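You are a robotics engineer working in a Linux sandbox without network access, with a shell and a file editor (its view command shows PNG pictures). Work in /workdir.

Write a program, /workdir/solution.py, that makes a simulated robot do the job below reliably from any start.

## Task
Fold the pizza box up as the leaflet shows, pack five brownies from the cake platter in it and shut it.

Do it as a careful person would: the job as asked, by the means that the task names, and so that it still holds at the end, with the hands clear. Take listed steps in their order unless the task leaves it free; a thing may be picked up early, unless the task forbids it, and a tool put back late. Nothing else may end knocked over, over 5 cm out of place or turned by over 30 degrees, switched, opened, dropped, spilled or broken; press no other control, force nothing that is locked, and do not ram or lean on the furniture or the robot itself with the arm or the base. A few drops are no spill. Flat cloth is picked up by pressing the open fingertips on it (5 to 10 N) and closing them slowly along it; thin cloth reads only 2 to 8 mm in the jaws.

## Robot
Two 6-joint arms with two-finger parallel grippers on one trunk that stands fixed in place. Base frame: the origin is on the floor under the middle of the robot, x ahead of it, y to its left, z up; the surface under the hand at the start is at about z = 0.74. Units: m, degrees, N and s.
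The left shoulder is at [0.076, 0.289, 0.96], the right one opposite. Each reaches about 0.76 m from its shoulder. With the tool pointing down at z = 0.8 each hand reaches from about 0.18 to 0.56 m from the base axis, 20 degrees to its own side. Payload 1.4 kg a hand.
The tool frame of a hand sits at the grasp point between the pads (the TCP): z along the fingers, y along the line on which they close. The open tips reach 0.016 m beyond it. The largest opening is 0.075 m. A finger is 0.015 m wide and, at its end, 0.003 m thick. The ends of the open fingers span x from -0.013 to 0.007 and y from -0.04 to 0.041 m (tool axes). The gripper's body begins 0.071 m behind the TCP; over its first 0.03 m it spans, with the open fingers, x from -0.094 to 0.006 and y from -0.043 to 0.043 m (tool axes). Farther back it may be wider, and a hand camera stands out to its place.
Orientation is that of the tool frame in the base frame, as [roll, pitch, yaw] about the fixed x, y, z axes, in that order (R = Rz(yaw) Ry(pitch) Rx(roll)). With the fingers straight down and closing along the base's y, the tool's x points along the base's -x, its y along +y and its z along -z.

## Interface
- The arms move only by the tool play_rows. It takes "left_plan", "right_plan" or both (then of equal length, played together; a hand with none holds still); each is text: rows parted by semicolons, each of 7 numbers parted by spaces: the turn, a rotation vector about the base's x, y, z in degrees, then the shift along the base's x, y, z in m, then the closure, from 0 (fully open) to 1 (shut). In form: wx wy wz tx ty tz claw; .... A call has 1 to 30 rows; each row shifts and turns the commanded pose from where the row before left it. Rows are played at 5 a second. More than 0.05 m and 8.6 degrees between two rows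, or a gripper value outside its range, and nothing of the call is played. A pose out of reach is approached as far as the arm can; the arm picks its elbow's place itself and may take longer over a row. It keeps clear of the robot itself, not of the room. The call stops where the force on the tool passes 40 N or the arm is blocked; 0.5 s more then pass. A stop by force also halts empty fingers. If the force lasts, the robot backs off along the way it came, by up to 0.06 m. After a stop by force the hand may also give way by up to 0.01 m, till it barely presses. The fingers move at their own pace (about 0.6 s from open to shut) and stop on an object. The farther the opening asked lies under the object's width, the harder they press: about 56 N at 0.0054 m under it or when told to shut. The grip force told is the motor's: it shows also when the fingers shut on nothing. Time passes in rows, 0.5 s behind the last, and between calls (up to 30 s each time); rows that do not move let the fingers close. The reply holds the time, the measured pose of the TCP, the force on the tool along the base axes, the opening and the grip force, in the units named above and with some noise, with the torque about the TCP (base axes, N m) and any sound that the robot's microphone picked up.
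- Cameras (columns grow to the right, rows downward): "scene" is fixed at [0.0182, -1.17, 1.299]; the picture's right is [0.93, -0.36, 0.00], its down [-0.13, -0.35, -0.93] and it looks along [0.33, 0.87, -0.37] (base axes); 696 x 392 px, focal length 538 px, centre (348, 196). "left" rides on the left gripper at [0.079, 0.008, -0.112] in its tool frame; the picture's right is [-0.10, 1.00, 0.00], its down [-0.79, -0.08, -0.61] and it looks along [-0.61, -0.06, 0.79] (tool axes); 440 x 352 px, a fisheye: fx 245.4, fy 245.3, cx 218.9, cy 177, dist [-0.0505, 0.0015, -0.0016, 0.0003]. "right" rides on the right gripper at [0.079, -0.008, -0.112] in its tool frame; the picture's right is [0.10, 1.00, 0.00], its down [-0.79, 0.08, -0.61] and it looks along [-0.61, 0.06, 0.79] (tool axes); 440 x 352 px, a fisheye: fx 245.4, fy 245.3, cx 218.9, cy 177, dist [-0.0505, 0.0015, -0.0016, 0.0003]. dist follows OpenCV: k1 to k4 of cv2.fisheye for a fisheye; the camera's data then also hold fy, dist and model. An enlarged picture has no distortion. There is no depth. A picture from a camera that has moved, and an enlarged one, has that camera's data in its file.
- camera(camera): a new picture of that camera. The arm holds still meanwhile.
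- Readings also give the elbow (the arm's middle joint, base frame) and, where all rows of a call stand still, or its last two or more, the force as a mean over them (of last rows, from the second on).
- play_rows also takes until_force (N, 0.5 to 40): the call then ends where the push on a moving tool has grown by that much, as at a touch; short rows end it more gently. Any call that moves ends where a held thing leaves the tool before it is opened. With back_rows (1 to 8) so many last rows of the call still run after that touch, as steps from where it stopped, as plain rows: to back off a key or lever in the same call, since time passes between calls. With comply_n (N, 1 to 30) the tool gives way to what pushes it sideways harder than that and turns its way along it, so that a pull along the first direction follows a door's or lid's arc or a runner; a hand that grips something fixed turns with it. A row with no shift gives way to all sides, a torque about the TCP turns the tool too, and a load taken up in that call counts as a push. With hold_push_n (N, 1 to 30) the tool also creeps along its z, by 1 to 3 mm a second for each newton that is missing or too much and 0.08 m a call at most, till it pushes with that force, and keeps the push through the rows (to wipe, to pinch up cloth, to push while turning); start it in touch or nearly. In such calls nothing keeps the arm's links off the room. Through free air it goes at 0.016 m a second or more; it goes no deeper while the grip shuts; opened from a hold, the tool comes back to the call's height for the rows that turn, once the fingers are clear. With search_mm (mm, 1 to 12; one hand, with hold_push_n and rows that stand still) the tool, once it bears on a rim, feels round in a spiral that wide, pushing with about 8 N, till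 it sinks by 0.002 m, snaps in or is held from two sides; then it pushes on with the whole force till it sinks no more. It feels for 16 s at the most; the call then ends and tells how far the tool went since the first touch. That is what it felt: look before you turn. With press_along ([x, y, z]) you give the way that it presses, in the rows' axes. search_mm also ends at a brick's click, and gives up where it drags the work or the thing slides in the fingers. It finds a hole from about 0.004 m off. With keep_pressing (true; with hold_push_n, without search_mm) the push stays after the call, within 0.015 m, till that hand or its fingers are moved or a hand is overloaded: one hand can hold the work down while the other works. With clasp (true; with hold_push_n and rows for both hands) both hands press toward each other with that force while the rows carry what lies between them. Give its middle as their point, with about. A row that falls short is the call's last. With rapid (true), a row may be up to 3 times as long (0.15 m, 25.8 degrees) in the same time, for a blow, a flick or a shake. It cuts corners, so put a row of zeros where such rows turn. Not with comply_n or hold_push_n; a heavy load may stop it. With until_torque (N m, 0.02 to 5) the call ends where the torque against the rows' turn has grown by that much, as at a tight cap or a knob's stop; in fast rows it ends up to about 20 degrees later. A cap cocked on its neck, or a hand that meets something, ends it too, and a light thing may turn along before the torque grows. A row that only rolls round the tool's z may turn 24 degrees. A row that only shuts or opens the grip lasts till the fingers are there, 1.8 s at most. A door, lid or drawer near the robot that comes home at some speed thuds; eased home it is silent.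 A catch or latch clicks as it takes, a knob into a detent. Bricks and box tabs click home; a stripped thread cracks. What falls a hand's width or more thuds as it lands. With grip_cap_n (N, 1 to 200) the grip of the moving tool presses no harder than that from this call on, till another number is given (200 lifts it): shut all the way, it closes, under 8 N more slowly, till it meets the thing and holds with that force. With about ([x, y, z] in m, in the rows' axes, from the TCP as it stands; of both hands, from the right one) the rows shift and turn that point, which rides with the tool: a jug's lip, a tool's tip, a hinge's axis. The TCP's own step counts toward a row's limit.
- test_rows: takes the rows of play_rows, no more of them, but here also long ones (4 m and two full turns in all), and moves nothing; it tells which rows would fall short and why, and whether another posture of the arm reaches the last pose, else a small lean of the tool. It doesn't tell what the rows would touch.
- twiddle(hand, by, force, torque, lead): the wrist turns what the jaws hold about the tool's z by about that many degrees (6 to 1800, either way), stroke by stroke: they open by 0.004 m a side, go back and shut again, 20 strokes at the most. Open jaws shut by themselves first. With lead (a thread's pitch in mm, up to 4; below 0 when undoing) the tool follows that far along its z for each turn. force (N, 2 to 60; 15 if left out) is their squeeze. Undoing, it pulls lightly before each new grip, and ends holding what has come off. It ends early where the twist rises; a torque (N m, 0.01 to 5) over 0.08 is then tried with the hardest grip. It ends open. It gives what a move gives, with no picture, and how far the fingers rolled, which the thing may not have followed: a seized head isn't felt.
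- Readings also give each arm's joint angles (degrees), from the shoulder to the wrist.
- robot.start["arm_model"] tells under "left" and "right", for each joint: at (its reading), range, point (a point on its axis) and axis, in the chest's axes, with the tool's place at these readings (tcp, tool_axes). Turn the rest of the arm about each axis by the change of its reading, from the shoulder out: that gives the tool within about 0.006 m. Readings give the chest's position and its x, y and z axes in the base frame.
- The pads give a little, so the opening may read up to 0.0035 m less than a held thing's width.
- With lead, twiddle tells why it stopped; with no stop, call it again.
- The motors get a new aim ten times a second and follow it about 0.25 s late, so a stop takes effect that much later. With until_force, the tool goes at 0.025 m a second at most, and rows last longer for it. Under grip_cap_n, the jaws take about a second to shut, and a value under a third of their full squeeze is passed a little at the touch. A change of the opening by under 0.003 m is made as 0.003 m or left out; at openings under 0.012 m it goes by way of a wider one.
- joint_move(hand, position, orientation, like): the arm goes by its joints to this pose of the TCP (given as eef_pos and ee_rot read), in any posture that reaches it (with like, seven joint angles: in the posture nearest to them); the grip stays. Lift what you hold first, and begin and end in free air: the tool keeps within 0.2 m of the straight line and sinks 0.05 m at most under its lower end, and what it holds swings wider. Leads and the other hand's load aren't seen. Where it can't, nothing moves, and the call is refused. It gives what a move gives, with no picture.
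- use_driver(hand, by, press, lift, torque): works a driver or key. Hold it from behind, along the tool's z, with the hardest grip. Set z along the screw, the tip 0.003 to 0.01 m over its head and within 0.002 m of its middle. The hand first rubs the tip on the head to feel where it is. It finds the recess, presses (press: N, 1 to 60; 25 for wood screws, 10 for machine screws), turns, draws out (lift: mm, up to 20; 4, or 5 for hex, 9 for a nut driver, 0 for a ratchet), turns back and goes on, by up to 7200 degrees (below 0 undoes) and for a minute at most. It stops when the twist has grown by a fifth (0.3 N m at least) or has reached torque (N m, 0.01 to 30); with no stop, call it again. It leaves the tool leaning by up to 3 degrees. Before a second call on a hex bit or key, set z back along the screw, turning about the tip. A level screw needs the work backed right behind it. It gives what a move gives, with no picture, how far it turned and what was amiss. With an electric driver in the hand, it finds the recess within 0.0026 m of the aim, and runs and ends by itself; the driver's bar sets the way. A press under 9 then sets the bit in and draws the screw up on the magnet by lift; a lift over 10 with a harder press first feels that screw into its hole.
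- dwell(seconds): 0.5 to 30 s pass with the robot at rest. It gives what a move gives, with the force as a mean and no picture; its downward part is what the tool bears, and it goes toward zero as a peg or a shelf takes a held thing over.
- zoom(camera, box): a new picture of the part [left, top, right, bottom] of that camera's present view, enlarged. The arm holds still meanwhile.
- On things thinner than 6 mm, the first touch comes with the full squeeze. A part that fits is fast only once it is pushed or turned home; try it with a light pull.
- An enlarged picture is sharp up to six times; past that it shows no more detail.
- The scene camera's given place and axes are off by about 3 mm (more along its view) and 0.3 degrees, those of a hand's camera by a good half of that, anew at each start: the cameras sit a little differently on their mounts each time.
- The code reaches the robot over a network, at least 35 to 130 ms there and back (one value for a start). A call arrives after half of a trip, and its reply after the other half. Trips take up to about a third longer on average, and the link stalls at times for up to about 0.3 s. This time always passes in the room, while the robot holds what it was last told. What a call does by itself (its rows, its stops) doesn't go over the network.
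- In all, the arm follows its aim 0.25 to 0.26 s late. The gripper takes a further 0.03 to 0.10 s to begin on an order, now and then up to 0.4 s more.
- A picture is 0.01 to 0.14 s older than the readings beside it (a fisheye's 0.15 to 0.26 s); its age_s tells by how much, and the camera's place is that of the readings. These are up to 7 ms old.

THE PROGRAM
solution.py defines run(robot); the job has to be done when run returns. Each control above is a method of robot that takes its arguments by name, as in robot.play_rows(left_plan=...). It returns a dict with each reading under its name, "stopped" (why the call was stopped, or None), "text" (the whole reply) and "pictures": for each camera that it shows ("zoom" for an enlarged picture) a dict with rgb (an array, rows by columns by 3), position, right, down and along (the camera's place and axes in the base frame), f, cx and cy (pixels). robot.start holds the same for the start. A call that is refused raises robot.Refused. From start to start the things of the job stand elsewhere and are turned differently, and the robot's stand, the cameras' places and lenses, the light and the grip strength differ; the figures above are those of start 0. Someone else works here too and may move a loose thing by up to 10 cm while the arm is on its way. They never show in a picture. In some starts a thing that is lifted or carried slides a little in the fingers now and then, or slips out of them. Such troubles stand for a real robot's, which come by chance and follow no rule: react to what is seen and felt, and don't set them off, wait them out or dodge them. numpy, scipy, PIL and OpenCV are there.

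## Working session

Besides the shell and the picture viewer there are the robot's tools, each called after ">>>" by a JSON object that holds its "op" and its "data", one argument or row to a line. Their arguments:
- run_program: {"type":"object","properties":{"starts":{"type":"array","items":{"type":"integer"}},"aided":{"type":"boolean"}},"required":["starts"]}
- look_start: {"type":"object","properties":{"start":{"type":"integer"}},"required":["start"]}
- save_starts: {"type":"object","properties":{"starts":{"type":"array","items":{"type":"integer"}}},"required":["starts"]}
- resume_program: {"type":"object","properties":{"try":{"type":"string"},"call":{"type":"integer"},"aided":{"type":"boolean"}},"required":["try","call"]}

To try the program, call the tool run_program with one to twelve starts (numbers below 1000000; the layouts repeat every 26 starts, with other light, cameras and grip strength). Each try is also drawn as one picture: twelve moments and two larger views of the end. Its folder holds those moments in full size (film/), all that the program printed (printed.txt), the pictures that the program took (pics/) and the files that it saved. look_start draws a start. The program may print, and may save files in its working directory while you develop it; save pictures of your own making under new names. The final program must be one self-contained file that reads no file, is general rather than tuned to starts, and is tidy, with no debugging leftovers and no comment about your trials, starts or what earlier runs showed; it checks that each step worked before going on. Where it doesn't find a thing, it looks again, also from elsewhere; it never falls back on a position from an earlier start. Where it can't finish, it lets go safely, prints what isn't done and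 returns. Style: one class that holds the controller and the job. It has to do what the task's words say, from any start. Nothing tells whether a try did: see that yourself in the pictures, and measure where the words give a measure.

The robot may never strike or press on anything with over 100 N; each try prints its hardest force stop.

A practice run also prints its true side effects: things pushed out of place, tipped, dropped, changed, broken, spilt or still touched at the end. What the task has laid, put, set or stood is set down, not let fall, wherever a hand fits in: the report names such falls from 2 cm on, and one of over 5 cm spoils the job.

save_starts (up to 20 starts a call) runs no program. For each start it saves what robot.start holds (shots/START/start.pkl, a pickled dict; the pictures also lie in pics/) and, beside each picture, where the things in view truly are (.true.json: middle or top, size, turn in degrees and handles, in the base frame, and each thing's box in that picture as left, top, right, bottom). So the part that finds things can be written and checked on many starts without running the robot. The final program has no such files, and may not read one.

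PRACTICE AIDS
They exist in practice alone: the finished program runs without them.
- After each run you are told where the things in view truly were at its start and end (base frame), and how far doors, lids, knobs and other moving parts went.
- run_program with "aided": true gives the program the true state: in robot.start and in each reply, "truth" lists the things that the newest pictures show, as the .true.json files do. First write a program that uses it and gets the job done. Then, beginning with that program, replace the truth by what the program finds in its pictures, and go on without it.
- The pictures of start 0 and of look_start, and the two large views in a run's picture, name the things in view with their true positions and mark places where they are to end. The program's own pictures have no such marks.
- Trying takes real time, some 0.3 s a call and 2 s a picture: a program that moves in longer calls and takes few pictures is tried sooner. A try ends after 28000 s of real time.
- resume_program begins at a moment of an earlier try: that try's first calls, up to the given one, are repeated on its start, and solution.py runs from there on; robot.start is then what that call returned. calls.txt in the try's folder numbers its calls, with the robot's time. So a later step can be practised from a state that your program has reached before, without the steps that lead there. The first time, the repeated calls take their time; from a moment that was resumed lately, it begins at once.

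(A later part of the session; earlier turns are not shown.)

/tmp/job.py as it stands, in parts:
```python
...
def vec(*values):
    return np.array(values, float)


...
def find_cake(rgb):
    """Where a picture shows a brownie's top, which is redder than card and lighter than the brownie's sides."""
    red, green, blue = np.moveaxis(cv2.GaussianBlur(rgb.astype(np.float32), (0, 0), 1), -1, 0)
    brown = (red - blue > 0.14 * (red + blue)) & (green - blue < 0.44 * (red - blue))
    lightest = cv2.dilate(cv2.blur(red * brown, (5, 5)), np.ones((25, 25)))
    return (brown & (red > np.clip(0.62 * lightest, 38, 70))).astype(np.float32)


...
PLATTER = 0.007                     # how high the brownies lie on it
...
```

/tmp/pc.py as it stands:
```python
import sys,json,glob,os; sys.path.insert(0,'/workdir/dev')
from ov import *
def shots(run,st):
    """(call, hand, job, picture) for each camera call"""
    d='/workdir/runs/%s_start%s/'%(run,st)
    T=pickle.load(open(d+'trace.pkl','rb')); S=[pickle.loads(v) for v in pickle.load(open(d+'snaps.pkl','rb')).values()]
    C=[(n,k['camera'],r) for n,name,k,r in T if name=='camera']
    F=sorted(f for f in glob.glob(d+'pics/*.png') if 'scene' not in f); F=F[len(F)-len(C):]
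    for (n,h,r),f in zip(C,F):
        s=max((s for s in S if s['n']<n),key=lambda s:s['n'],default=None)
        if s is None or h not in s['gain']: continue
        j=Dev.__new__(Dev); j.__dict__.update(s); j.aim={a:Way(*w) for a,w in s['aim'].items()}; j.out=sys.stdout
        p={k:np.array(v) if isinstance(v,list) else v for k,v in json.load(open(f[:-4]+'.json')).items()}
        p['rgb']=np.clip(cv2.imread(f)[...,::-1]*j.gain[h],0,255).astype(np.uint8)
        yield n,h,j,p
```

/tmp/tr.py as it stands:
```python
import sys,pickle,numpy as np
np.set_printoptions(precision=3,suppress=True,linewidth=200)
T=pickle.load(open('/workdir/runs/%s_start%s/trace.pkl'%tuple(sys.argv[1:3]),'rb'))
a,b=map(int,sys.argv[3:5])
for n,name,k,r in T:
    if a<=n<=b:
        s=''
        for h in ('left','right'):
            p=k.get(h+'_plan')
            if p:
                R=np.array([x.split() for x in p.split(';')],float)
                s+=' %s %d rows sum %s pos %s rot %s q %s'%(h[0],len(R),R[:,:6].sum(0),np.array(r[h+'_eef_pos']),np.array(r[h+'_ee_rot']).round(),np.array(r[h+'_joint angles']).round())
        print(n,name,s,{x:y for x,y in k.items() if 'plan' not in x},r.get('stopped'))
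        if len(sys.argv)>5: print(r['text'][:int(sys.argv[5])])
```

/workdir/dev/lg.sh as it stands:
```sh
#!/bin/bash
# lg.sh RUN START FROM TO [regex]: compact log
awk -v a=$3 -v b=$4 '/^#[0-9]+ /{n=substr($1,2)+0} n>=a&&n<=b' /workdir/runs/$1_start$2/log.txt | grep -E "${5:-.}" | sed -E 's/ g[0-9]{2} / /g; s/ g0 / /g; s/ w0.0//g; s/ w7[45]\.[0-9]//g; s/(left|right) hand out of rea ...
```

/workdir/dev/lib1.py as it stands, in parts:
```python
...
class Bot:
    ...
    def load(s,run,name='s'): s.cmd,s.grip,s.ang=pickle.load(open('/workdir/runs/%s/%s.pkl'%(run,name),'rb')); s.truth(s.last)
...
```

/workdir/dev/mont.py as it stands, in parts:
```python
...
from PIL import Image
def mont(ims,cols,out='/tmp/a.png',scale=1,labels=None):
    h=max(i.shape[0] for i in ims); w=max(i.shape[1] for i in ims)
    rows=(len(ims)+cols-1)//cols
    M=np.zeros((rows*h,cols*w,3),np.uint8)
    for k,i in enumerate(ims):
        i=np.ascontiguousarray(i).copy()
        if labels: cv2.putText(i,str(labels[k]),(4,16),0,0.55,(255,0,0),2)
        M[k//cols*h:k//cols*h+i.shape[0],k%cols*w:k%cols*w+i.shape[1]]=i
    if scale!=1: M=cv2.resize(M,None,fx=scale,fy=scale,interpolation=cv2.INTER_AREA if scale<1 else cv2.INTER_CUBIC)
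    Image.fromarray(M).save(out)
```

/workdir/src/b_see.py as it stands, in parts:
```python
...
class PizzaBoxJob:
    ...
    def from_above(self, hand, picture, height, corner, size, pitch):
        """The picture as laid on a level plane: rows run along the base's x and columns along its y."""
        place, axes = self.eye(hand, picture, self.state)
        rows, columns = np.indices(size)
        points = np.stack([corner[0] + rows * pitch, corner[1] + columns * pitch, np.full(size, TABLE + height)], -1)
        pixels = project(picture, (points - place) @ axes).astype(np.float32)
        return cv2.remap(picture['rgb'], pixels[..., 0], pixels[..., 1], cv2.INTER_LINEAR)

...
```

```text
start 61: the program ran to its end; ended at 782 s after 394 calls; force stops 4, the hardest at 52 N; side effects: none; picture: runs/095_start61/film.png
truly, at the start (base frame, m): pizza box middle [0.357, 0.06, 0.741], turned -178.0 degrees; brownie middle [0.565, 0.055, 0.757], turned -91.0 degrees; pizza box inside top [0.357, 0.059, 0.743], turned -178.0 degrees; brownie middle [0.564, 0.133, 0.757], turned -92.0 degrees; brownie middle [0.565, -0.1, 0.757], turned -87.0 degrees; brownie middle [0.566, -0.022, 0.757], turned -88.0 degrees; brownie middle [0.566, 0.21, 0.757], turned -87.0 degrees; pizza box right back ear middle [0.24, -0.071, 0.741], turned to 0.0 degrees (shut 90.0, open 0.0); pizza box right lid wing middle [0.255, -0.197, 0.741], turned to 0.0 degrees (shut 90.0, open 0.0); pizza box back wall middle [0.362, -0.067, 0.741], turned to -0.0 degrees (shut 90.0, open 0.0); pizza box right side middle [0.235, 0.055, 0.741], turned to 0.0 degrees (shut 90.0, open 0.0); pizza box lid middle [0.367, -0.189, 0.741], turned to 0.0 degrees (shut 90.0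, open 0.0); pizza box inner wall middle [0.349, 0.245, 0.741], turned to 0.0 degrees (shut 90.0, open 0.0); pizza box left back ear middle [0.484, -0.061, 0.741], turned to 0.0 degrees (shut 90.0, open 0.0); pizza box left lid wing middle [0.479, -0.188, 0.741], turned to 0.0 degrees (shut 90.0, open 0.0); pizza box lid flap middle [0.372, -0.306, 0.741], turned to 0.0 degrees (shut 90.0, open 0.0)
truly, at the end (base frame, m): pizza box middle [0.351, 0.121, 0.741], turned 179.0 degrees; brownie middle [0.389, 0.06, 0.753], turned -2.0 degrees; pizza box inside top [0.351, 0.119, 0.743], turned 179.0 degrees; brownie middle [0.309, 0.068, 0.753], turned -2.0 degrees; brownie middle [0.392, 0.108, 0.753], turned 178.0 degrees; brownie middle [0.312, 0.116, 0.753], turned 178.0 degrees; brownie middle [0.394, 0.163, 0.753], turned 180.0 degrees; pizza box lid flap middle [0.343, -0.207, 0.843], turned to 80.2 degrees (shut 90.0, open 0.0); pizza box wall top middle [0.354, 0.22, 0.793], turned to 86.0 degrees (shut 90.0, open 0.0); pizza box right front ear middle [0.286, 0.221, 0.767], turned to 89.6 degrees (shut 90.0, open 0.0); pizza box front wall middle [0.354, 0.223, 0.767], turned to 89.4 degrees (shut 90.0, open 0.0); pizza box inner wall middle [0.354, 0.216, 0.768], turned to 93.1 degrees (shut 90.0, open 0.0); pizza box right lid wing middle [0.254, -0.114, 0.81], turned to 92.0 degrees (shut 90.0, open 0.0); pizza box lid middle [0.345, -0.12, 0.79], turned to 0.6 degrees (shut 90.0, open 0.0); pizza box right side middle [0.254, 0.124, 0.767], turned to 89.2 degrees (shut 90.0, open 0.0); pizza box left lid wing middle [0.436, -0.119, 0.81], turned to 93.3 degrees (shut 90.0, open 0.0)
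truly, parts that move: pizza box right back ear turns from 90 (shut) to 0 (open) degrees: 0 at the start, -76.3 to 164.2 on the way, 93.3 at the end; pizza box right lid wing turns from 90 (shut) to 0 (open) degrees: 0 at the start, 0 to 156.4 on the way, 92 at the end; pizza box back wall turns from 90 (shut) to 0 (open) degrees: -0 at the start, -0.8 to 31.1 on the way, 18.8 at the end; pizza box right side turns from 90 (shut) to 0 (open) degrees: 0 at the start, 0 to 160.3 on the way, 89.2 at the end; pizza box lid turns from 90 (shut) to 0 (open) degrees: 0 at the start, -1.9 to 16.4 on the way, 0.6 at the end; pizza box inner wall turns from 90 (shut) to 0 (open) degrees: 0 at the start, 0 to 130.9 on the way, 93.1 at the end; pizza box left back ear turns from 90 (shut) to 0 (open) degrees: 0 at the start, -63.7 to 165.6 on the way, 96.6 at the end; pizza box left lid wing turns from 90 (shut) to 0 (open) degrees: 0 at the start, -0.3 to 158.9 on the way, 93.3 at the end
stage1 #17 t24; stage2 #97 t180; stage3 #115 t218; stage4 #148 t290; roll #183 t374; stage5 #198 t408; stage6 #266 t582; stage7 #374 t751; GIVEUP the lid is out of reach
MARK stop #389 t772 nBE=93 nW=92 BW=19 nS=89 IW=92 fBE=97 fW=93 FL=80 WT=88 nFE=90 FW=90 fFE=90 fS=89; MARK end #394 t782 nBE=93 nW=92 BW=19 nS=89 IW=93 fBE=97 fW=93 FL=80 WT=86 nFE=90 FW=89 fFE=90 fS=89;

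start 62: the program ran to its end; ended at 805 s after 385 calls; force stops 4, the hardest at 47 N; side effects: none; picture: runs/095_start62/film.png
truly, at the start (base frame, m): pizza box middle [0.449, 0.012, 0.741], turned -172.0 degrees; brownie middle [0.664, 0.083, 0.757], turned -92.0 degrees; pizza box inside top [0.45, 0.01, 0.743], turned -172.0 degrees; brownie middle [0.666, 0.16, 0.757], turned -87.0 degrees; brownie middle [0.666, -0.072, 0.757], turned -88.0 degrees; brownie middle [0.665, -0.15, 0.757], turned -87.0 degrees; brownie middle [0.665, 0.005, 0.757], turned -91.0 degrees; pizza box right front ear middle [0.31, 0.121, 0.741], turned to -0.0 degrees (shut 90.0, open 0.0); pizza box wall top middle [0.427, 0.166, 0.741], turned to -0.0 degrees (shut 90.0, open 0.0); pizza box inner wall middle [0.423, 0.194, 0.741], turned to 0.0 degrees (shut 90.0, open 0.0); pizza box front wall middle [0.431, 0.138, 0.741], turned to -0.0 degrees (shut 90.0, open 0.0); pizza box right side middle [0.328, -0.006, 0.741], turned to 0.0 degrees (shut 90.0, open 0.0); pizza box right lid wing middle [0.374, -0.254, 0.741], turned to 0.0 degrees (shut 90.0, open 0.0); pizza box left front ear middle [0.552, 0.155, 0.741], turned to -0.0 degrees (shut 90.0, open 0.0); pizza box lid flap middle [0.502, -0.351, 0.741], turned to 0.0 degrees (shut 90.0, open 0.0); pizza box right back ear middle [0.347, -0.131, 0.741], turned to 0.0 degrees (shut 90.0, open 0.0)
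truly, at the end (base frame, m): pizza box wall top middle [0.359, 0.208, 0.793], turned to 83.0 degrees (shut 90.0, open 0.0); pizza box front wall middle [0.359, 0.212, 0.767], turned to 89.5 degrees (shut 90.0, open 0.0); pizza box inner wall middle [0.359, 0.204, 0.768], turned to 96.2 degrees (shut 90.0, open 0.0); pizza box lid flap middle [0.359, 0.2, 0.765], turned to 85.9 degrees (shut 90.0, open 0.0); pizza box lid middle [0.358, 0.103, 0.789], turned to 94.0 degrees (shut 90.0, open 0.0); pizza box right side middle [0.262, 0.11, 0.767], turned to 90.6 degrees (shut 90.0, open 0.0); pizza box right lid wing middle [0.267, 0.106, 0.769], turned to 92.0 degrees (shut 90.0, open 0.0); pizza box left side middle [0.455, 0.109, 0.767], turned to 90.5 degrees (shut 90.0, open 0.0)
truly, parts that move: pizza box right front ear turns from 90 (shut) to 0 (open) degrees: -0 at the start, -77.7 to 135.2 on the way, 89.6 at the end; pizza box wall top turns from 90 (shut) to 0 (open) degrees: -0 at the start, -0.2 to 88.2 on the way, 83 at the end; pizza box inner wall turns from 90 (shut) to 0 (open) degrees: 0 at the start, 0 to 139.3 on the way, 96.2 at the end; pizza box front wall turns from 90 (shut) to 0 (open) degrees: -0 at the start, -0.1 to 90.7 on the way, 89.5 at the end; pizza box right side turns from 90 (shut) to 0 (open) degrees: 0 at the start, 0 to 160.7 on the way, 90.6 at the end; pizza box right lid wing turns from 90 (shut) to 0 (open) degrees: 0 at the start, 0 to 156.4 on the way, 92 at the end; pizza box left front ear turns from 90 (shut) to 0 (open) degrees: -0 at the start, -61.2 to 133 on the way, 89.6 at the end; pizza box lid flap turns from 90 (shut) to 0 (open) degrees: 0 at the start, -26.1 to 133.6 on the way, 85.9 at the end
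stage1 #17 t22; stage2 #87 t173; stage3 #105 t213; stage4 #139 t286; roll #179 t381; stage5 #196 t417; stage6 #255 t574; stage7 #359 t743; stage8 #383 t801; MARK stop #383 t801 nFE=90 WT=83 IW=96 FW=90 nS=91 nW=92 fFE=90 FL=86 nBE=97 L=94 BW=91 fS=90 fW=93 fBE=100; MARK end #385 t805 nFE=90 WT=83 IW=96 FW=90 nS=91 nW=92 fFE=90 FL=86 nBE=97 L=94 BW=91 fS=90 fW=93 fBE=100;

start 63: the program ran to its end; ended at 138 s after 74 calls; force stops 0; side effects: bake box left side is still touched; picture: runs/095_start63/film.png
truly, at the start (base frame, m): pizza box middle [0.392, -0.055, 0.741], turned 168.0 degrees; brownie middle [0.615, -0.25, 0.757], turned -87.0 degrees; pizza box inside top [0.392, -0.057, 0.743], turned 168.0 degrees; brownie middle [0.616, 0.06, 0.757], turned -87.0 degrees; brownie middle [0.614, -0.017, 0.757], turned -92.0 degrees; brownie middle [0.615, -0.095, 0.757], turned -91.0 degrees; brownie middle [0.616, -0.172, 0.757], turned -88.0 degrees; pizza box right front ear middle [0.3, 0.095, 0.741], turned to -0.0 degrees (shut 90.0, open 0.0); pizza box right back ear middle [0.246, -0.153, 0.741], turned to 0.0 degrees (shut 90.0, open 0.0); pizza box back wall middle [0.365, -0.18, 0.741], turned to -0.0 degrees (shut 90.0, open 0.0); pizza box right side middle [0.273, -0.029, 0.741], turned to 0.0 degrees (shut 90.0, open 0.0); pizza box right lid wing middle [0.229, -0.278, 0.741], turned to 0.0 degrees (shut 90.0, open 0.0); pizza box lid middle [0.339, -0.299, 0.741], turned to -0.0 degrees (shut 90.0, open 0.0); pizza box front wall middle [0.419, 0.069, 0.741], turned to -0.0 degrees (shut 90.0, open 0.0); pizza box wall top middle [0.425, 0.097, 0.741], turned to -0.0 degrees (shut 90.0, open 0.0); pizza box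 inner wall middle [0.431, 0.125, 0.741], turned to 0.0 degrees (shut 90.0, open 0.0)
truly, at the end (base frame, m): pizza box middle [0.146, 0.018, 0.193], turned 7.0 degrees; brownie middle [0.615, -0.25, 0.757], turned -87.0 degrees; pizza box inside top [0.145, 0.016, 0.192], turned 7.0 degrees; brownie middle [0.616, 0.06, 0.757], turned -87.0 degrees; brownie middle [0.614, -0.017, 0.757], turned -92.0 degrees; brownie middle [0.615, -0.095, 0.757], turned -91.0 degrees; brownie middle [0.616, -0.172, 0.757], turned -88.0 degrees
truly, parts that move: pizza box right front ear turns from 90 (shut) to 0 (open) degrees: -0 at the start, -0 to -0 on the way, 0 at the end; pizza box right back ear turns from 90 (shut) to 0 (open) degrees: 0 at the start, 0 to 0 on the way, 0 at the end; pizza box back wall turns from 90 (shut) to 0 (open) degrees: -0 at the start, -0 to -0 on the way, -0 at the end; pizza box right side turns from 90 (shut) to 0 (open) degrees: 0 at the start, 0 to 0 on the way, -0 at the end; pizza box right lid wing turns from 90 (shut) to 0 (open) degrees: 0 at the start, 0 to 0 on the way, -0 at the end; pizza box lid turns from 90 (shut) to 0 (open) degrees: -0 at the start, -0 to -0 on the way, -0 at the end; pizza box front wall turns from 90 (shut) to 0 (open) degrees: -0 at the start, -0 to 0.2 on the way, 0.1 at the end; pizza box wall top turns from 90 (shut) to 0 (open) degrees: -0 at the start, -0 to -0 on the way, -0 at the end
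stage1 #17 t22; GIVEUP the box is not to be seen
MARK stop #72 t135 fS=27; MARK end #74 t138 fS=27;
```

```bash
cd /workdir; W=190 dev/lg.sh 095 63 16 74
```

```text
#16 overhead |r 4,-141,83 F-0,-1,0 
#17 survey SEE r ok 0.84 129 est 390,-66,-13.4 
MARK stage1 #17 
EDGES table 0.091 platter 0.441 loose [[ 203.3 -200.9 -12. 6. ]
 [ 611.7 -190.4 0. 7.3]
 [ 371. 263. 9. 6.9]
 [ 431.2 250.4 -27. 6.7]
 [ 480.4 -122.2 -18. 6.6]
 [ 395. 25.3 -12. 6.3]
 [ 217.2 68.2 0. 6.2]
 [ 474.6 117.6 -9. 6.2]
 [ 610.2 -106.5 0. 7.8]
 [ 610.8 -32.5 0. 7.8]
 [ 606.9 -266.8 0. 7.4]
 [ 619. 36. -12. 6.4]]
PLAN arrange s-261 - r far side -0.07 [90. 0. 0.]
 WHY spare=-56@0 table=-103@1 all=-56@0 j4=-3@0 j6=4@11
 WHY spare=-96@0 table=-103@1 all=-96@0 j4=-2@0
 WHY spare=-43@0 table=-111@1 all=-43@0 j4=-3@0 j6=7@11
PLAN make_way s-1 [259. 0. -13.] l far side 0 [-90. 0. 0.]
PLAN make_way s10 - r [ 0.1 -0.1 0. ] [0. 0. 0.]
#18 make_way |r 49,-63,102 F-2,-2,-0 
#19 make_way SEE r ok 0.94 151 est 390,-67,-13.0 
#20 drag |r 49,-60,25 F-0,-1,0 
#21 drag |r 52,-61,3 F2,1,12 
#22 drag B300,-14,-10.0 |r -105,-18,5 F6,-1,10 
#23 drag |r -106,-21,112 F1,0,-0 
#24 make_way SEE r ok 0.91 158 anew est 301,-18,-11.5 
PLAN arrange s-3 - r far side -0.07 [90. 0. 0.]
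 WHY table=-15@1 all=-1@8 j6=-1@10
 WHY spare=-0@0 table=-15@1 all=-0@0 j4=3@0
 WHY table=-22@1 all=3@8 j6=3@10
PLAN make_way s2 [259. 0. -11.] l far side 0 [-90. 0. 0.]
PLAN make_way s11 - l [0.1 0. 0. ] [0. 0. 0.]
#25 park |r 86,-423,224 F-0,-0,-0 
#26 make_way |l 48,-3,104 F-1,0,-0 
#27 make_way SEE l ok 0.92 146 est 298,-20,-12.1 
#28 drag |l 50,-2,25 F-0,-1,0 
#29 drag |l 50,3,1 F-2,0,11 
#30 drag B264,2,-7.0 |l -3,17,2 F5,-1,10 
#31 drag |l -5,17,108 F-1,-0,-2 
#32 make_way SEE l ok 0.92 136 est 260,-5,-8.3 
PLAN arrange s12 - l far side 0 [-90. 0. 0.]
#33 arrange |l 116,1,87 F-1,2,-0 
#34 arrange SEE l ok 0.77 84 est 260,-4,-8.2 
#35 pinch |l 118,-2,19 F-0,-1,1 
#36 pinch |l 114,1,12 F-1,0,-0 
#37 pinch |l 116,1,16 F-0,1,0 
#38 pinch |l 117,-2,2 F2,-1,15 
#39 pinch |l 116,-2,1 F-1,-1,23 
#40 pinch |l 115,-1,1 F-7,2,23 
#41 pinch B266,2,-7.0 |l 117,-2,1 w66.3 F-0,-1,21 
#42 pinch fS=8 |l 100,-5,17 w42.2 F2,-1,15 
#43 pinch |l 114,1,87 F-3,2,0 
#44 pinch SEE l ok 0.75 83 est 264,-4,-8.1 fS~6(8)±3
PLAN arrange s12 - l far side 0 [-90. 0. 0.]
#45 arrange |l 114,0,87 F-2,1,0 
#46 arrange SEE l ok 0.77 86 est 264,-3,-8.0 fS~5(8)±2
#47 pinch |l 117,0,17 F-1,0,0 
#48 pinch |l 113,-1,1 F-1,-1,15 
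#49 pinch |l 113,1,0 F-3,1,24 
#50 pinch |l 114,1,0 F-7,2,22 
#51 pinch B269,2,-7.0 |l 116,-1,0 w64.8 F1,-1,21 
#52 pinch B257,2,-6.0 fS=19 |l 105,-5,16 w39.7 F4,-1,13 
#53 pinch B251,2,-5.0 fS=18 |l 114,1,87 F-2,2,0 
#54 pinch SEE l ok 0.75 70 est 250,-4,-6.6 fS~15(18)±2
PLAN arrange s12 - l far side 0 [-90. 0. 0.]
#55 arrange |l 115,-0,84 F1,-1,0 
#56 arrange SEE l ok 0.80 69 est 249,-5,-6.7 fS~15(18)±2
#57 pinch |l 115,-1,17 F0,0,1 
#58 pinch |l 114,2,2 F1,-1,16 
#59 pinch |l 113,3,1 g1 F-1,0,23 
#60 pinch B252,2,-6.0 |l 113,3,-0 F-8,2,21 
#61 pinch B255,2,-6.0 |l 113,1,1 w64.8 F0,1,22 
#62 pinch B242,1,-5.0 fS=55 |l 106,-3,19 w45.3 F5,-0,15 
#63 pinch B228,2,-8.0 tilt34 fS=27 |l 112,0,86 F-1,1,-0 
#64 pinch B227,2,-8.0 tilt34 SEE l FAIL 0.00 0 anew est 249,-5,-6.7 fS~19(27)±3
#65 overhead B146,18,-173.0 tilt106 |l 19,107,203 F0,-1,1 heard: thud
#66 pinch SEE l FAIL 0.00 0 anew est 249,-5,-6.7 fS~19(27)±3
#67 overhead |l 23,259,213 F1,-0,1 
#68 pinch SEE l FAIL 0.00 0 anew est 249,-5,-6.7 fS~19(27)±3
#69 overhead |l 51,12,182 F-1,1,-0 
#70 pinch SEE l FAIL 0.00 0 anew est 249,-5,-6.7 fS~19(27)±3
#71 overhead |l 128,220,182 F1,-1,0 
#72 pinch SEE l FAIL 0.00 0 anew est 249,-5,-6.7 fS~19(27)±3
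GIVEUP the box is not to be seen
MARK stop #72 fS=27
#73 retire |l 128,221,182 F1,-1,1 |r 103,-435,224 F-1,1,-1 
#74 park |l 0,459,222 F1,-0,0 
MARK end #74 fS=27
```

```bash
cd /workdir; W=230 dev/lg.sh 095 61 372 394; sed -n '1,/def flatten_phases/p' src/e_two.py
```

```text
#372 place |l 39,43,83 w62.3 F0,-0,-0 
#373 look_in |l -4,0,191 w73.6 F0,1,-0 
#374 look_in SEE l ok 0.93 119 est 303,122,-0.6 FW~87(89)±2 WT~74(88)±5 IW~100(91)±4 BW~21(19)±3 FL~75(80)±10 fS~88(89)±1 fFE~83(90)±3 fBE~100(97)±4 fW~96(93)±6 nS~89(89)±1 nFE~81(90)±2 nBE~92(93)±4 nW~93(92)±2
MARK stage7 #374 nBE=93 nW=92 BW=19 nS=89 IW=91 fBE=97 fW=93 FL=80 WT=88 nFE=90 FW=89 fFE=90 fS=89
#375 take_box |l -14,98,101 w29.7 F0,1,1 
#376 take_box SEE l ok 0.91 234 est 301,122,-0.4 FW~88(89)±1 WT~70(88)±5 IW~100(91)±4 BW~20(19)±2 FL~75(80)±10 fS~87(89)±1 fFE~84(90)±1 fBE~102(97)±3 fW~93(93)±2 nS~90(89)±1 nFE~82(90)±2 nBE~92(93)±4 nW~92(92)±2
#377 take_box |l -14,98,67 w29.7 F-1,-0,0 
#378 take_box |l -16,98,66 w29.7 F-1,-1,1 
#379 take_box |l -15,98,33 w29.7 F-1,1,2 
#380 take_box B305,124,-1.0 IW=92 |l -15,98,31 w9.2 F1,-0,2 
#381 slide B351,121,-2.0 |l 30,98,31 w9.2 F-2,0,-0 
#382 hold_stil |l -15,99,31 w9.2 F3,-2,12 
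#383 lower_lid |r 1,-414,202 F-1,1,1 
#385 recover B351,121,-1.0 |l -15,99,31 w9.2 F2,-4,14 
#385 lower_lid |r -0,-414,174 F0,1,0 
#387 recover |l -15,100,31 w9.2 F2,-2,16 
#387 lower_lid |r 1,-409,163 F0,1,-0 
#389 recover |l -17,100,31 w9.2 F-0,-2,14 
#389 lower_lid |r 4,-406,155 F-0,2,-0 
MISS r 140
GIVEUP the lid is out of reach
MARK stop #389 nBE=93 nW=92 BW=19 nS=89 IW=92 fBE=97 fW=93 FL=80 WT=88 nFE=90 FW=90 fFE=90 fS=89
#390 retire |r 4,-406,155 F-0,2,-0 
#391 retire |r 4,-406,207 F0,0,0 
#392 park |r -50,-570,222 F0,1,-1 
#393 leave_box WT=86 |l -18,98,71 w39.8 F-0,1,-0 
#394 park |l -48,330,221 w72.9 F1,-1,-1 
MARK end #394 nBE=93 nW=92 BW=19 nS=89 IW=93 fBE=97 fW=93 FL=80 WT=86 nFE=90 FW=89 fFE=90 fS=89

    # ------------------------------------------------------------ lifting a panel off the table

    def pinch_way(self, hinge, along, tool, lean=0.0, width=None, press=0, up=0.0, squeeze=0.0):
        """The jaws are astride of a panel that lies nearly flat, with the inner fingertip on the panel's parent."""
        panel, (breadth, span, _) = PANELS[hinge], PINCH[hinge]
        width, inset = width or min(span + 0.012, OPEN), span - breadth * cos(self.angle(hinge))
        spot = panel.hinge + along * np.abs(cross(panel.outward, Z)) - inset * panel.outward + (CARD + up) * Z
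        return self.way(spot, turn(cross(panel.outward, Z), lean) @ tool, width - squeeze,
                        TIP - np.sign(tool[:, 1] @ panel.outward) * (width / 2 + 0.001) * Y,
                        -press * (Z + 0.1 * (lean > 3) * panel.outward))

    def pinch_phases(self, hinge, along, tool):
        """Waypoints to come over a flat panel, to press beside its crease, and to come away after leaning over."""
        at, (_, span, lean) = partial(self.pinch_way, hinge, along, tool), PINCH[hinge]
        return [[at(up=0.085), at(up=0.012)], [at(up=up) for up in (0.008, 0.004, 0)] + [at(press=press) for press in (4, 9, 14)],
                [at(lean, span, 7)], [at(lean, press=3), at(lean, up=0.006), at(17, up=0.03), at(up=0.085)]]

    def pinch(self, choice):
        """Lift a panel's edge: catch it with the outer fingertip, and lean the hand over on the inner one.
        Tells whether the edge stayed in the jaws."""
        hand, (above, down, ease, away), (hinge, _, tool) = choice.hand, choice.phases(), choice.phases.args
        at, rest, (breadth, span, lean) = partial(self.pinch_way, *choice.phases.args), self.angle(hinge), PINCH[hinge]
        press, crease = 22, cross(PANELS[hinge].outward, Z)
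        self.settle({hand: above[1:]}, 0.0025)
        self.move({hand: down}, still=1)
        tilt = -2.2 * 0.07 / span - np.degrees(self.in_box(hand, TIP)[1][2, 1]) * np.sign(tool[:, 1] @ PANELS[hinge].outward)
        self.move({hand: [at(tilt / 2, press=14), at(tilt, press=15), at(tilt, press=19), at(tilt, press=press)]})
        for _ in range(4):                                 # tilt on till the outer finger, too, bears on the table
            if self.reading[hand + '_ft_torque'] @ self.box_frame()[1] @ crease < -0.29 * span * self.reading[hand + '_contact_force'][2]:
                tilt -= 1.1
                self.move({hand: [at(tilt, press=press)]})
        self.move({hand: [at(tilt, span, press, squeeze=0.013 if hinge in SIDES else 0.005)]}, still=2, grip_cap_n=14)
        inset, share = self.width(hand) - breadth * cos(rest), np.linspace(0, 1, 10)[1:]
        height = np.minimum(breadth * sin(rest) + inset * sin(lean * share), 0.8 * breadth)
        widths, squeezes = inset * cos(lean * share) + np.sqrt(breadth ** 2 - height ** 2), 0.008 + 0.012 * share
        self.move({hand: [at(lean * part, width, press, squeeze=squeeze) for part, width, squeeze in zip(share, widths, squeezes)]},
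                  step=0.05, still=15, grip_cap_n=14)
        held = self.reading[hand + '_gripper_force'] > 6 if hinge in SIDES else self.width(hand) > widths[-1] - squeezes[-1] + 0.005
        self.settle({hand: ease + away}, 0.03, grip_cap_n=200)
        self.disturb(0.004, 1.5)
        if hinge == 'near side' and not held:              # its angle hardly shows from straight above
            hand = 'right'
            self.overhead(hand, max(self.state[BOX][0] - 0.13, 0.28), 0.13 - self.state[BOX][1], 0.22, 0, -6)
            self.expect(hinge, rest + 12, 16)
        else:
            self.expect(hinge, *((max(rest + 3, 19), 3) if held else (max(rest, 7), 4.9)))
        self.look(hand)
        return held

    # ------------------------------------------------------------ the sides

    @staticmethod
    def side_choices(phases, side, pitches=(0, 12, 25)):
        """Ways to work on a side: with either hand, somewhere along it, the tool leaning toward the hand's own side."""
        return [Choice(15 * abs(along) + 0.08 * pitch + (yaw == 90 * SIDE[hand]), hand,
                       partial(phases, side, along, turn(X, -SIDE[hand] * pitch) @ attitude(yaw)))
                for hand, along, yaw, pitch in product(HANDS, (0, 0.035, -0.035, 0.07, -0.07), (90, -90), pitches)]

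    def side_way(self, side, along, tool, angle, depth, moment=0, press=2):
        """The shut jaws hold a side at an angle, their tips so far from its crease."""
        panel = PANELS[side]
        swing = turn(cross(panel.outward, Z), angle - 90)
        way = self.way(panel.hinge + along * Y + CARD / 2 * Z + depth * swing[:, 2], swing @ tool, 0, force=-press * Z)
        return way._replace(wrench=way.wrench + np.r_[NONE, moment * self.box_frame()[1] @ cross(panel.outward, Z)])

    def grip_phases(self, side, along, tool):
        """Waypoints to come astride of a side whose edge is off the table, and to shut the jaws, which stands it up."""
        panel, rest = PANELS[side], self.angle(side)
        edge, height = SIDE_HEIGHT * cos(rest) + 0.01, np.clip(SIDE_HEIGHT * sin(rest) - 0.019, 0.004, 0.02)
        bear = np.interp(rest, (30, 60), (6, 0))

        def at(share, up=0.0, press=0):
            width = share * min(edge + 0.02, OPEN)
            return self.way(panel.hinge + along * Y + (0.003 + share * (edge - 0.003)) * panel.outward + (height + up) * Z,
                            turn(cross(Z, panel.outward), 4 * share) @ tool, width,
                            TIP + np.sign(tool[:, 1] @ panel.outward) * width / 2 * Y, -press * Z)

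        return [[at(1, 0.09), at(1, 0.04), at(1)], [at(share, press=bear) for share in np.linspace(7 / 8, 0, 8)]
                + [self.side_way(side, along, tool, 90, height + 0.004, press=bear)]]

    def twist_side_phases(self, side, along, tool, depth=0.02):
        """Waypoints to turn a gripped side over till its ears meet the floor, and to stand it up again."""
        at = partial(self.side_way, side, along, tool, depth=depth)
        return [[at(angle, moment=np.interp(angle, (90, 125, 150), (0.1, 0.25, 0.5))) for angle in np.linspace(90, 150, 7)],
                [at(angle) for angle in (130, 110, 90)]]

    def grip_side(self, choice):
        """Take hold of a side and tell whether that worked."""
        hand, (above, shut) = choice.hand, choice.phases()
        self.settle({hand: above[1:2]}, 0.003)
        self.move({hand: above[2:]}, step=0.02, still=1)
        self.move({hand: shut[:-1]}, grip_cap_n=30)
        self.move({hand: shut[-1:]}, still=2, grip_cap_n=200)
        self.disturb(0.006, 2)
        if self.layers(hand) == 1:
            self.aim[hand] = self.side_way(*choice.phases.args, 90, self.depth(hand))._replace(wrench=shut[-1].wrench)
            self.move({hand: [self.side_way(*choice.phases.args, 90, self.depth(hand))]})
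            return True
        self.release(hand)
        self.expect(choice.phases.args[0], self.angle(choice.phases.args[0]) + 10, 12)
        return False

    def depth(self, hand):
        """How far the fingertips are over the crease of the upright side that they grip."""
        return self.in_box(hand, TIP)[0][2] - CARD / 2

    def layers(self, hand):
        """How many layers of card a hand's shut jaws hold."""
        return np.searchsorted([0.001, 0.0036, 0.009], self.width(hand))

    def twist_side(self, side, then):
        """Grip a side, turn it over so far that it springs back upright, and leave the box ready for what comes then."""
        places, effort = self.places()
        grips = [grip for grip in self.side_choices(self.grip_phases, side) if self.plan([grip])[0] > -8] or self.side_choices(self.grip_phases, side)
        twists = [grip._replace(phases=partial(self.twist_side_phases, *grip.phases.args)) for grip in grips]
        twist = self.plan(twists, places, effort)[1]
        grip = self.arrange([grips[twists.index(twist)]._replace(cost=-8)])
        if self.grip_side(grip):
            depth = self.depth(grip.hand)
            self.take_along(grip.hand, [twist])
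            over, back = twist.phases(depth=depth)
            self.move({grip.hand: over}, still=3)
            self.move({grip.hand: back}, still=1)
            self.expect(side, 80, 4)
            if self.layers(grip.hand) == 1:
                self.take_along(grip.hand, then)
            else:
                self.expect(side, 65, 18)
            self.release(grip.hand)
            for ear in EARS:
                if PANELS[ear].parent == side:
                    self.expect(ear, -5, 4)
        self.look(grip.hand)

    def fold_sides(self):
        """The side comes first whose edge is best within reach, and that lets the other one be brought there."""
        sides = SIDES[::1 if self.table_edge < 0.205 else -1]
        pinches = [self.side_choices(self.pinch_phases, side, (0,)) for side in sides]
        for side, choices, then in zip(sides, pinches, (pinches[1], self.wall_choices())):
            for _ in range(12):
                if self.angle(side) < 16:
                    self.pinch(self.arrange(choices))
                elif self.angle(side) < 71:
                    self.twist_side(side, then)
            if self.angle(side) < 66:
                raise GiveUp('the %s does not stay up' % side)

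    # ------------------------------------------------------------ the ears

    def posed(self, name, angles):
        """Rotation and shift that take a panel from the flat blank into the box frame, with some hinges at these angles."""
        folds = self.state[FOLDS].copy()
        folds[[HINGES.index(hinge) for hinge in angles]] = np.radians(list(angles.values()))
        return (part[NAMES.index(name)] for part in fold_blank(folds))

    def behind(self, hinge, angle, tool, lever, off, push, along=0):
        """The waypoint at which the shut fingers touch the back of a panel, so far from its crease."""
        panel, (rotation, shift) = PANELS[hinge], self.posed(hinge, {hinge: angle})
        tip, back = rotation @ (panel.hinge + lever * panel.outward + along * Y) + shift, -rotation[:, 2]
        tip[2] = max(tip[2] + np.interp(angle, (-10, 30), (0.008, 0)), 0.02)
        normals, distances = finger_faces(0)
        edge = (RIM_POINT[RIM_PANEL == NAMES.index(hinge)] @ rotation.T + shift - tip) @ tool + TIP
        rates = normals @ (back @ tool)
        crossings = (edge @ normals.T - distances) / np.where(np.abs(rates) < 1e-6, 1e-6, rates)
        enter, leave = np.where(rates > -1e-6, crossings, -1).max(1), np.where(rates > -1e-6, 1, crossings).min(1)
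        clear = max([np.abs(back @ tool) @ vec(0.008, 0.003, 0), *leave[leave > enter]])
        return self.way(tip + (clear + CARD / 2 + off) * back, tool, 0, force=-push * back)

    def flatten_phases(self, side, pitch, yaw):
```

```bash
cd /workdir; python3 /tmp/tr.py 095 61 383 389 | cut -c1-420; cat > /tmp/q.py <<'EOF'
from pc import *
ims=[]
for n,h,j,p in shots('095',63):
    if n<18:
        v=j.from_above(h,p,PLATTER+.02,vec(.13,-.47),(350,470),.002); m=find_cake(v)
        ims+= [np.concatenate([v,np.repeat(m[...,None]*255,3,2).astype(np.uint8)],0)]
print(len(ims))
cv2.imwrite('/tmp/a.png',np.concatenate([ims[k] for k in (1,2,5,6)],1)[...,::-1])
EOF
cd /tmp; python3 q.py
```

```text
383 play_rows  r 8 rows sum [ 72.315  -7.392 -20.471   0.05    0.137  -0.039] pos [ 0.351 -0.312  0.952] rot [106.   2. 159.] q [-33.  29.   0. 106.  79.  19. -37.] {'rapid': True} None
384 play_rows  r 10 rows sum [-1.261 -0.179  2.427 -0.005  0.104 -0.156] pos [ 0.347 -0.31   0.926] rot [106.   2. 159.] q [-33.  31.   0. 109.  73.  20. -37.] {} stopped in row 5 (right hand): the arm was blocked (forearm on something outside); the commanded pose is now the measured one
385 play_rows  l 1 rows sum [ 4.081  0.797  1.195 -0.008  0.017 -0.018] pos [0.335 0.22  0.786] rot [179.   0. 172.] q [ 16.  27.   0. 118.  34.  91.   8.] {} None
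386 play_rows  r 7 rows sum [ 1.07   2.407  1.988 -0.005  0.103 -0.133] pos [ 0.35  -0.305  0.912] rot [107.   5. 157.] q [-32.  29.   0. 114.  61.  19. -31.] {} stopped in row 3 (right hand): the arm was blocked; the commanded pose is now the measured one
387 play_rows  l 1 rows sum [ 4.213  1.363  1.184 -0.009  0.018 -0.02 ] pos [0.335 0.221 0.786] rot [179.   1. 172.] q [ 15.  27.   0. 119.  34.  91.   8.] {} None
388 play_rows  r 7 rows sum [ 1.947  3.445  3.718 -0.006  0.098 -0.122] pos [ 0.352 -0.302  0.904] rot [107.   6. 157.] q [-32.  28.   0. 116.  55.  18. -27.] {} stopped in row 3 (right hand): the arm was blocked (forearm on something outside); the commanded pose is now the measured one
389 play_rows  l 1 rows sum [ 4.374  1.644  1.08  -0.01   0.018 -0.021] pos [0.335 0.22  0.785] rot [179.   1. 172.] q [ 16.  27.   0. 119.  34.  91.   8.] {} None
6Traceback (most recent call last):
  File "/tmp/q.py", line 8, in <module>
    cv2.imwrite('/tmp/a.png',np.concatenate([ims[k] for k in (1,2,5,6)],1)[...,::-1])
                                             ~~~^^^
IndexError: list index out of range
```

View /tmp/a.png

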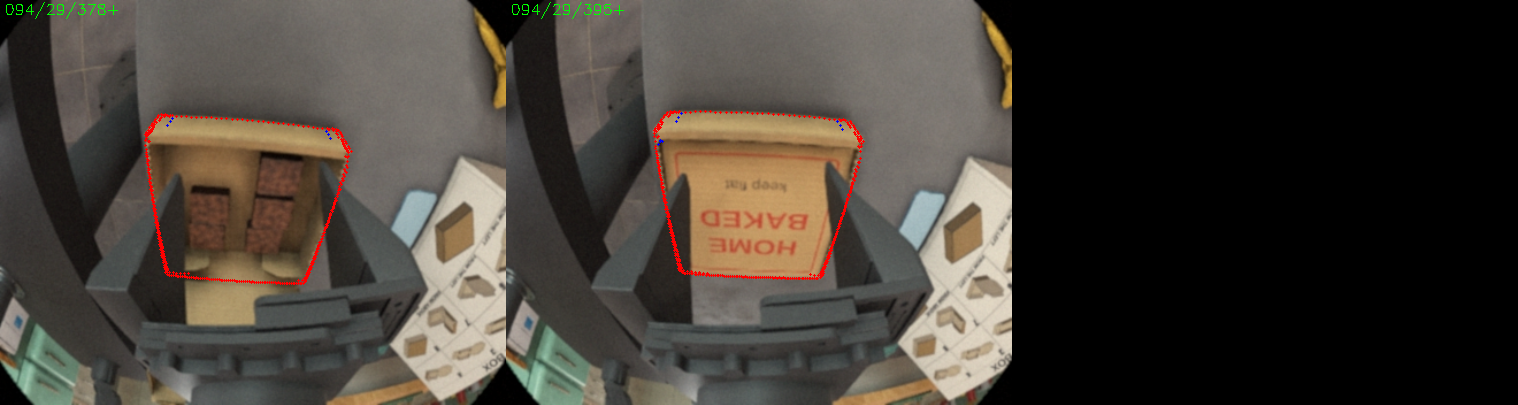

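```bash
cd /tmp; sed -i 's/(1,2,5,6)/(0,1,3,4)/' q.py; python3 q.py; cd /workdir; ls runs/095_start61/film; python3 -c "
import cv2,glob,numpy as np
F=sorted(glob.glob('runs/095_start61/film/*.png')); print([cv2.imread(f).shape for f in F[-4:]])
cv2.imwrite('/tmp/b.png',np.concatenate([cv2.resize(cv2.imread(f),(800,500)) for f in F[-2:]],1))"
```

```text
6
00_0s.png
01_24s.png
02_62s.png
03_93s.png
04_133s.png
05_167s.png
06_244s.png
07_309s.png
08_436s.png
09_548s.png
10_717s.png
11_782s.png
[(400, 640, 3), (400, 640, 3), (400, 640, 3), (400, 640, 3)]
```

View /tmp/a.png

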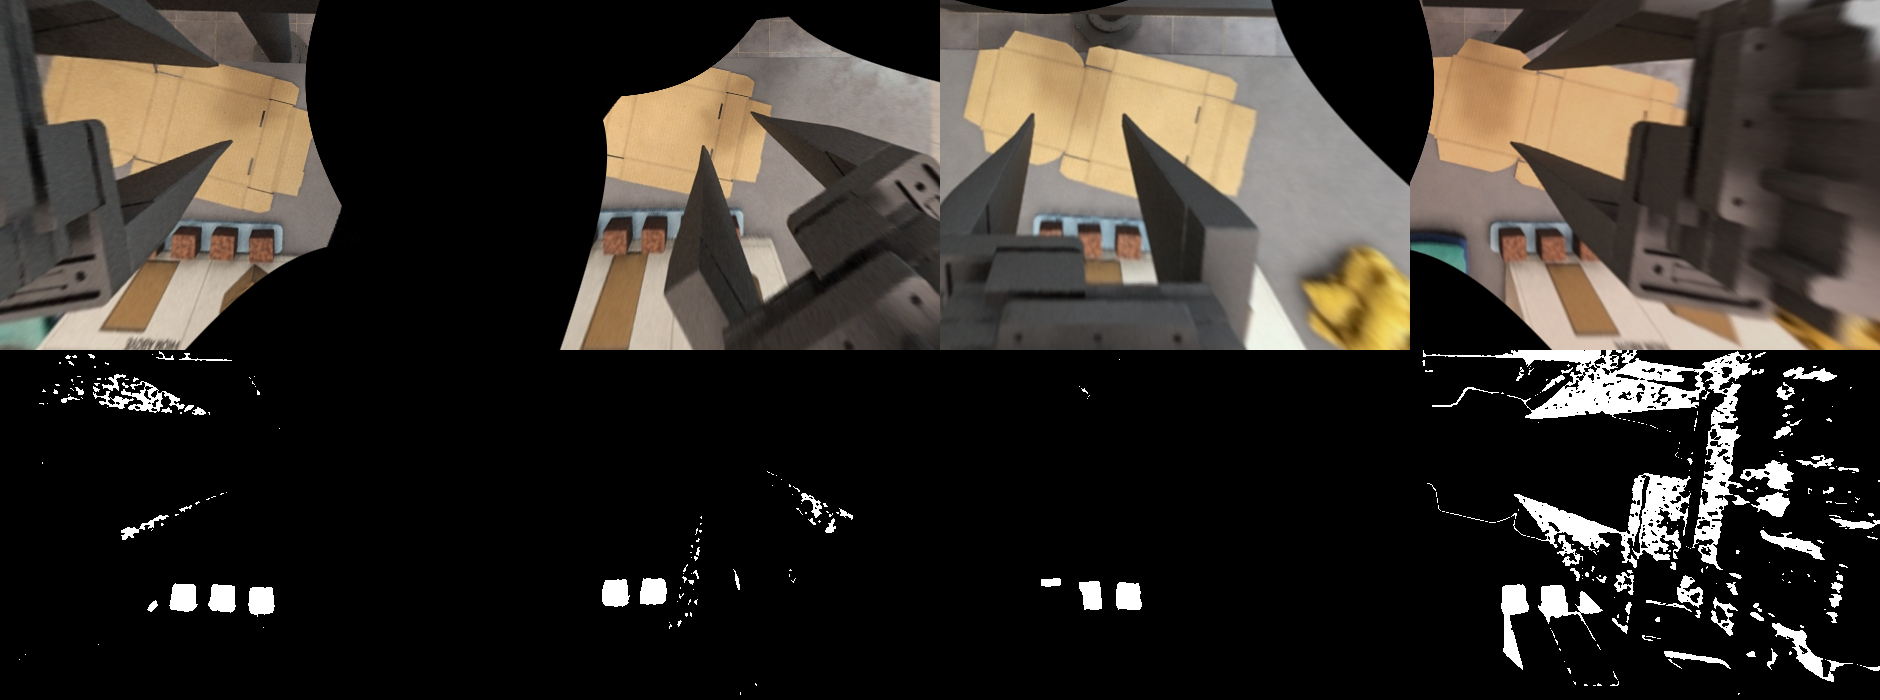

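View /workdir/runs/095_start61/film.png

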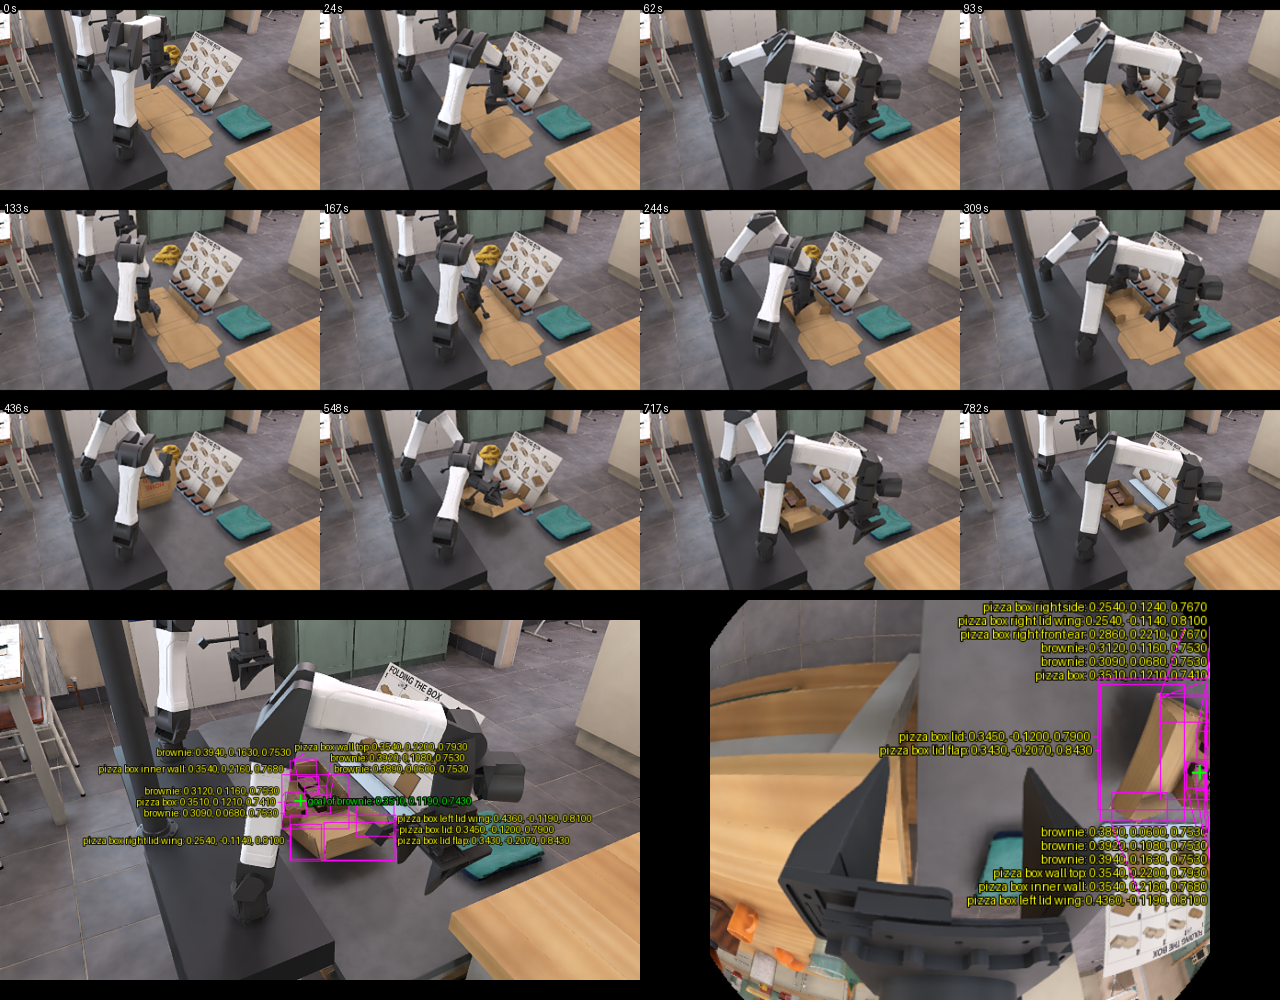

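```bash
cd /workdir; grep -l "blocked" runs/09[0-9]*/log.txt runs/08[0-9]*/log.txt | head -30; python3 - <<'EOF'
import pickle,glob
for d in sorted(glob.glob('/workdir/runs/095_*'))+sorted(glob.glob('/workdir/runs/087_*')):
    T=pickle.load(open(d+'/trace.pkl','rb'))
    print(d[-11:],[(n,r['stopped'][10:75]) for n,name,k,r in T if r.get('stopped') and 'force' not in r['stopped'] and 'held thing' not in r['stopped']])
EOF
ls shots | head -60 | tr '\n' ' '; ls runs/095_start61/pics | head -5
```

```text
runs/087_start29/log.txt
095_start52 [(212, ' row 1 (left hand): the arm was blocked; the commanded pose is no')]
095_start53 [(196, ' row 1 (left hand): the arm was blocked; the commanded pose is no')]
095_start54 [(187, ' row 11 (left hand): the arm was blocked (hand on something outsi')]
095_start55 [(180, ' row 10 (left hand): the arm was blocked (hand on something outsi')]
095_start56 []
095_start57 [(172, ' row 1 (left hand): the arm was blocked; the commanded pose is no')]
095_start58 []
095_start59 [(188, ' row 1 (left hand): the arm was blocked; the commanded pose is no')]
095_start60 []
095_start61 [(384, ' row 5 (right hand): the arm was blocked (forearm on something ou'), (386, ' row 3 (right hand): the arm was blocked; the commanded pose is n'), (388, ' row 3 (right hand): the arm was blocked (forearm on something ou')]
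095_start62 [(185, ' row 1 (left hand): the arm was blocked; the commanded pose is no')]
095_start63 []
087_start26 [(207, ' row 1 (left hand): the arm was blocked; the commanded pose is no'), (215, ' row 10 (left hand): the arm was blocked (hand on something outsi')]
087_start27 [(223, ' row 1 (left hand): the arm was blocked; the commanded pose is no')]
087_start29 [(178, ' row 1 (left hand): the arm was blocked; the commanded pose is no'), (186, ' row 11 (left hand): the arm was blocked (hand on something outsi'), (400, ' row 11 (right hand): the arm was blocked (hand on something outs')]
087_start32 []
087_start33 [(213, ' row 1 (left hand): the arm was blocked; the commanded pose is no')]
087_start34 []
087_start35 []
087_start36 [(232, ' row 1 (left hand): the arm was blocked; the commanded pose is no')]
087_start37 [(174, ' row 1 (left hand): the arm was blocked; the commanded pose is no'), (179, ' row 10 (left hand): the arm was blocked (hand on something outsi')]
087_start39 []
087_start40 [(235, ' row 21 (left hand): the arm was blocked (hand on something outsi')]
087_start49 [(208, ' row 1 (left hand): the arm was blocked; the commanded pose is no')]
0 1 10 11 12 13 14 15 16 17 18 19 2 20 200 201 202 203 204 205 206 207 208 209 21 210 211 212 213 214 215 216 217 218 219 22 23 24 25 3 4 5 6 7 8 9 000_left.json
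000_left.png
000_right.json
000_right.png
000_scene.json
```

```bash
cd /workdir; ls shots/9 shots/9/pics 2>/dev/null | head; python3 - <<'EOF'
import cv2,glob,numpy as np,pickle
ims=[]
for s in (9,4,7,1,6,13):
    S=pickle.load(open('/workdir/shots/%d/start.pkl'%s,'rb')); p=S['pictures']['scene']; im=p['rgb'].copy()
    print(s,np.round(p['position'],3),np.round(p['along'],2))
    cv2.putText(im,str(s),(5,20),0,.7,(255,255,0),2); ims.append(im)
cv2.imwrite('/tmp/a.png',np.concatenate([np.concatenate(ims[i:i+2],1) for i in (0,2,4)],0)[...,::-1])
EOF
```

```text
shots/9:
pics
start.pkl

shots/9/pics:
000_left.json
000_left.png
000_left.true.json
000_right.json
000_right.png
9 [ 0.14  -0.685  1.407] [ 0.29  0.7  -0.65]
4 [0.203 0.711 1.44 ] [ 0.3  -0.67 -0.67]
7 [ 0.253 -0.474  1.544] [ 0.21  0.59 -0.78]
1 [ 0.139 -0.662  1.569] [ 0.25  0.56 -0.79]
6 [-0.355  0.618  1.838] [ 0.55 -0.48 -0.68]
13 [ 0.267 -0.869  1.426] [ 0.22  0.72 -0.66]
```

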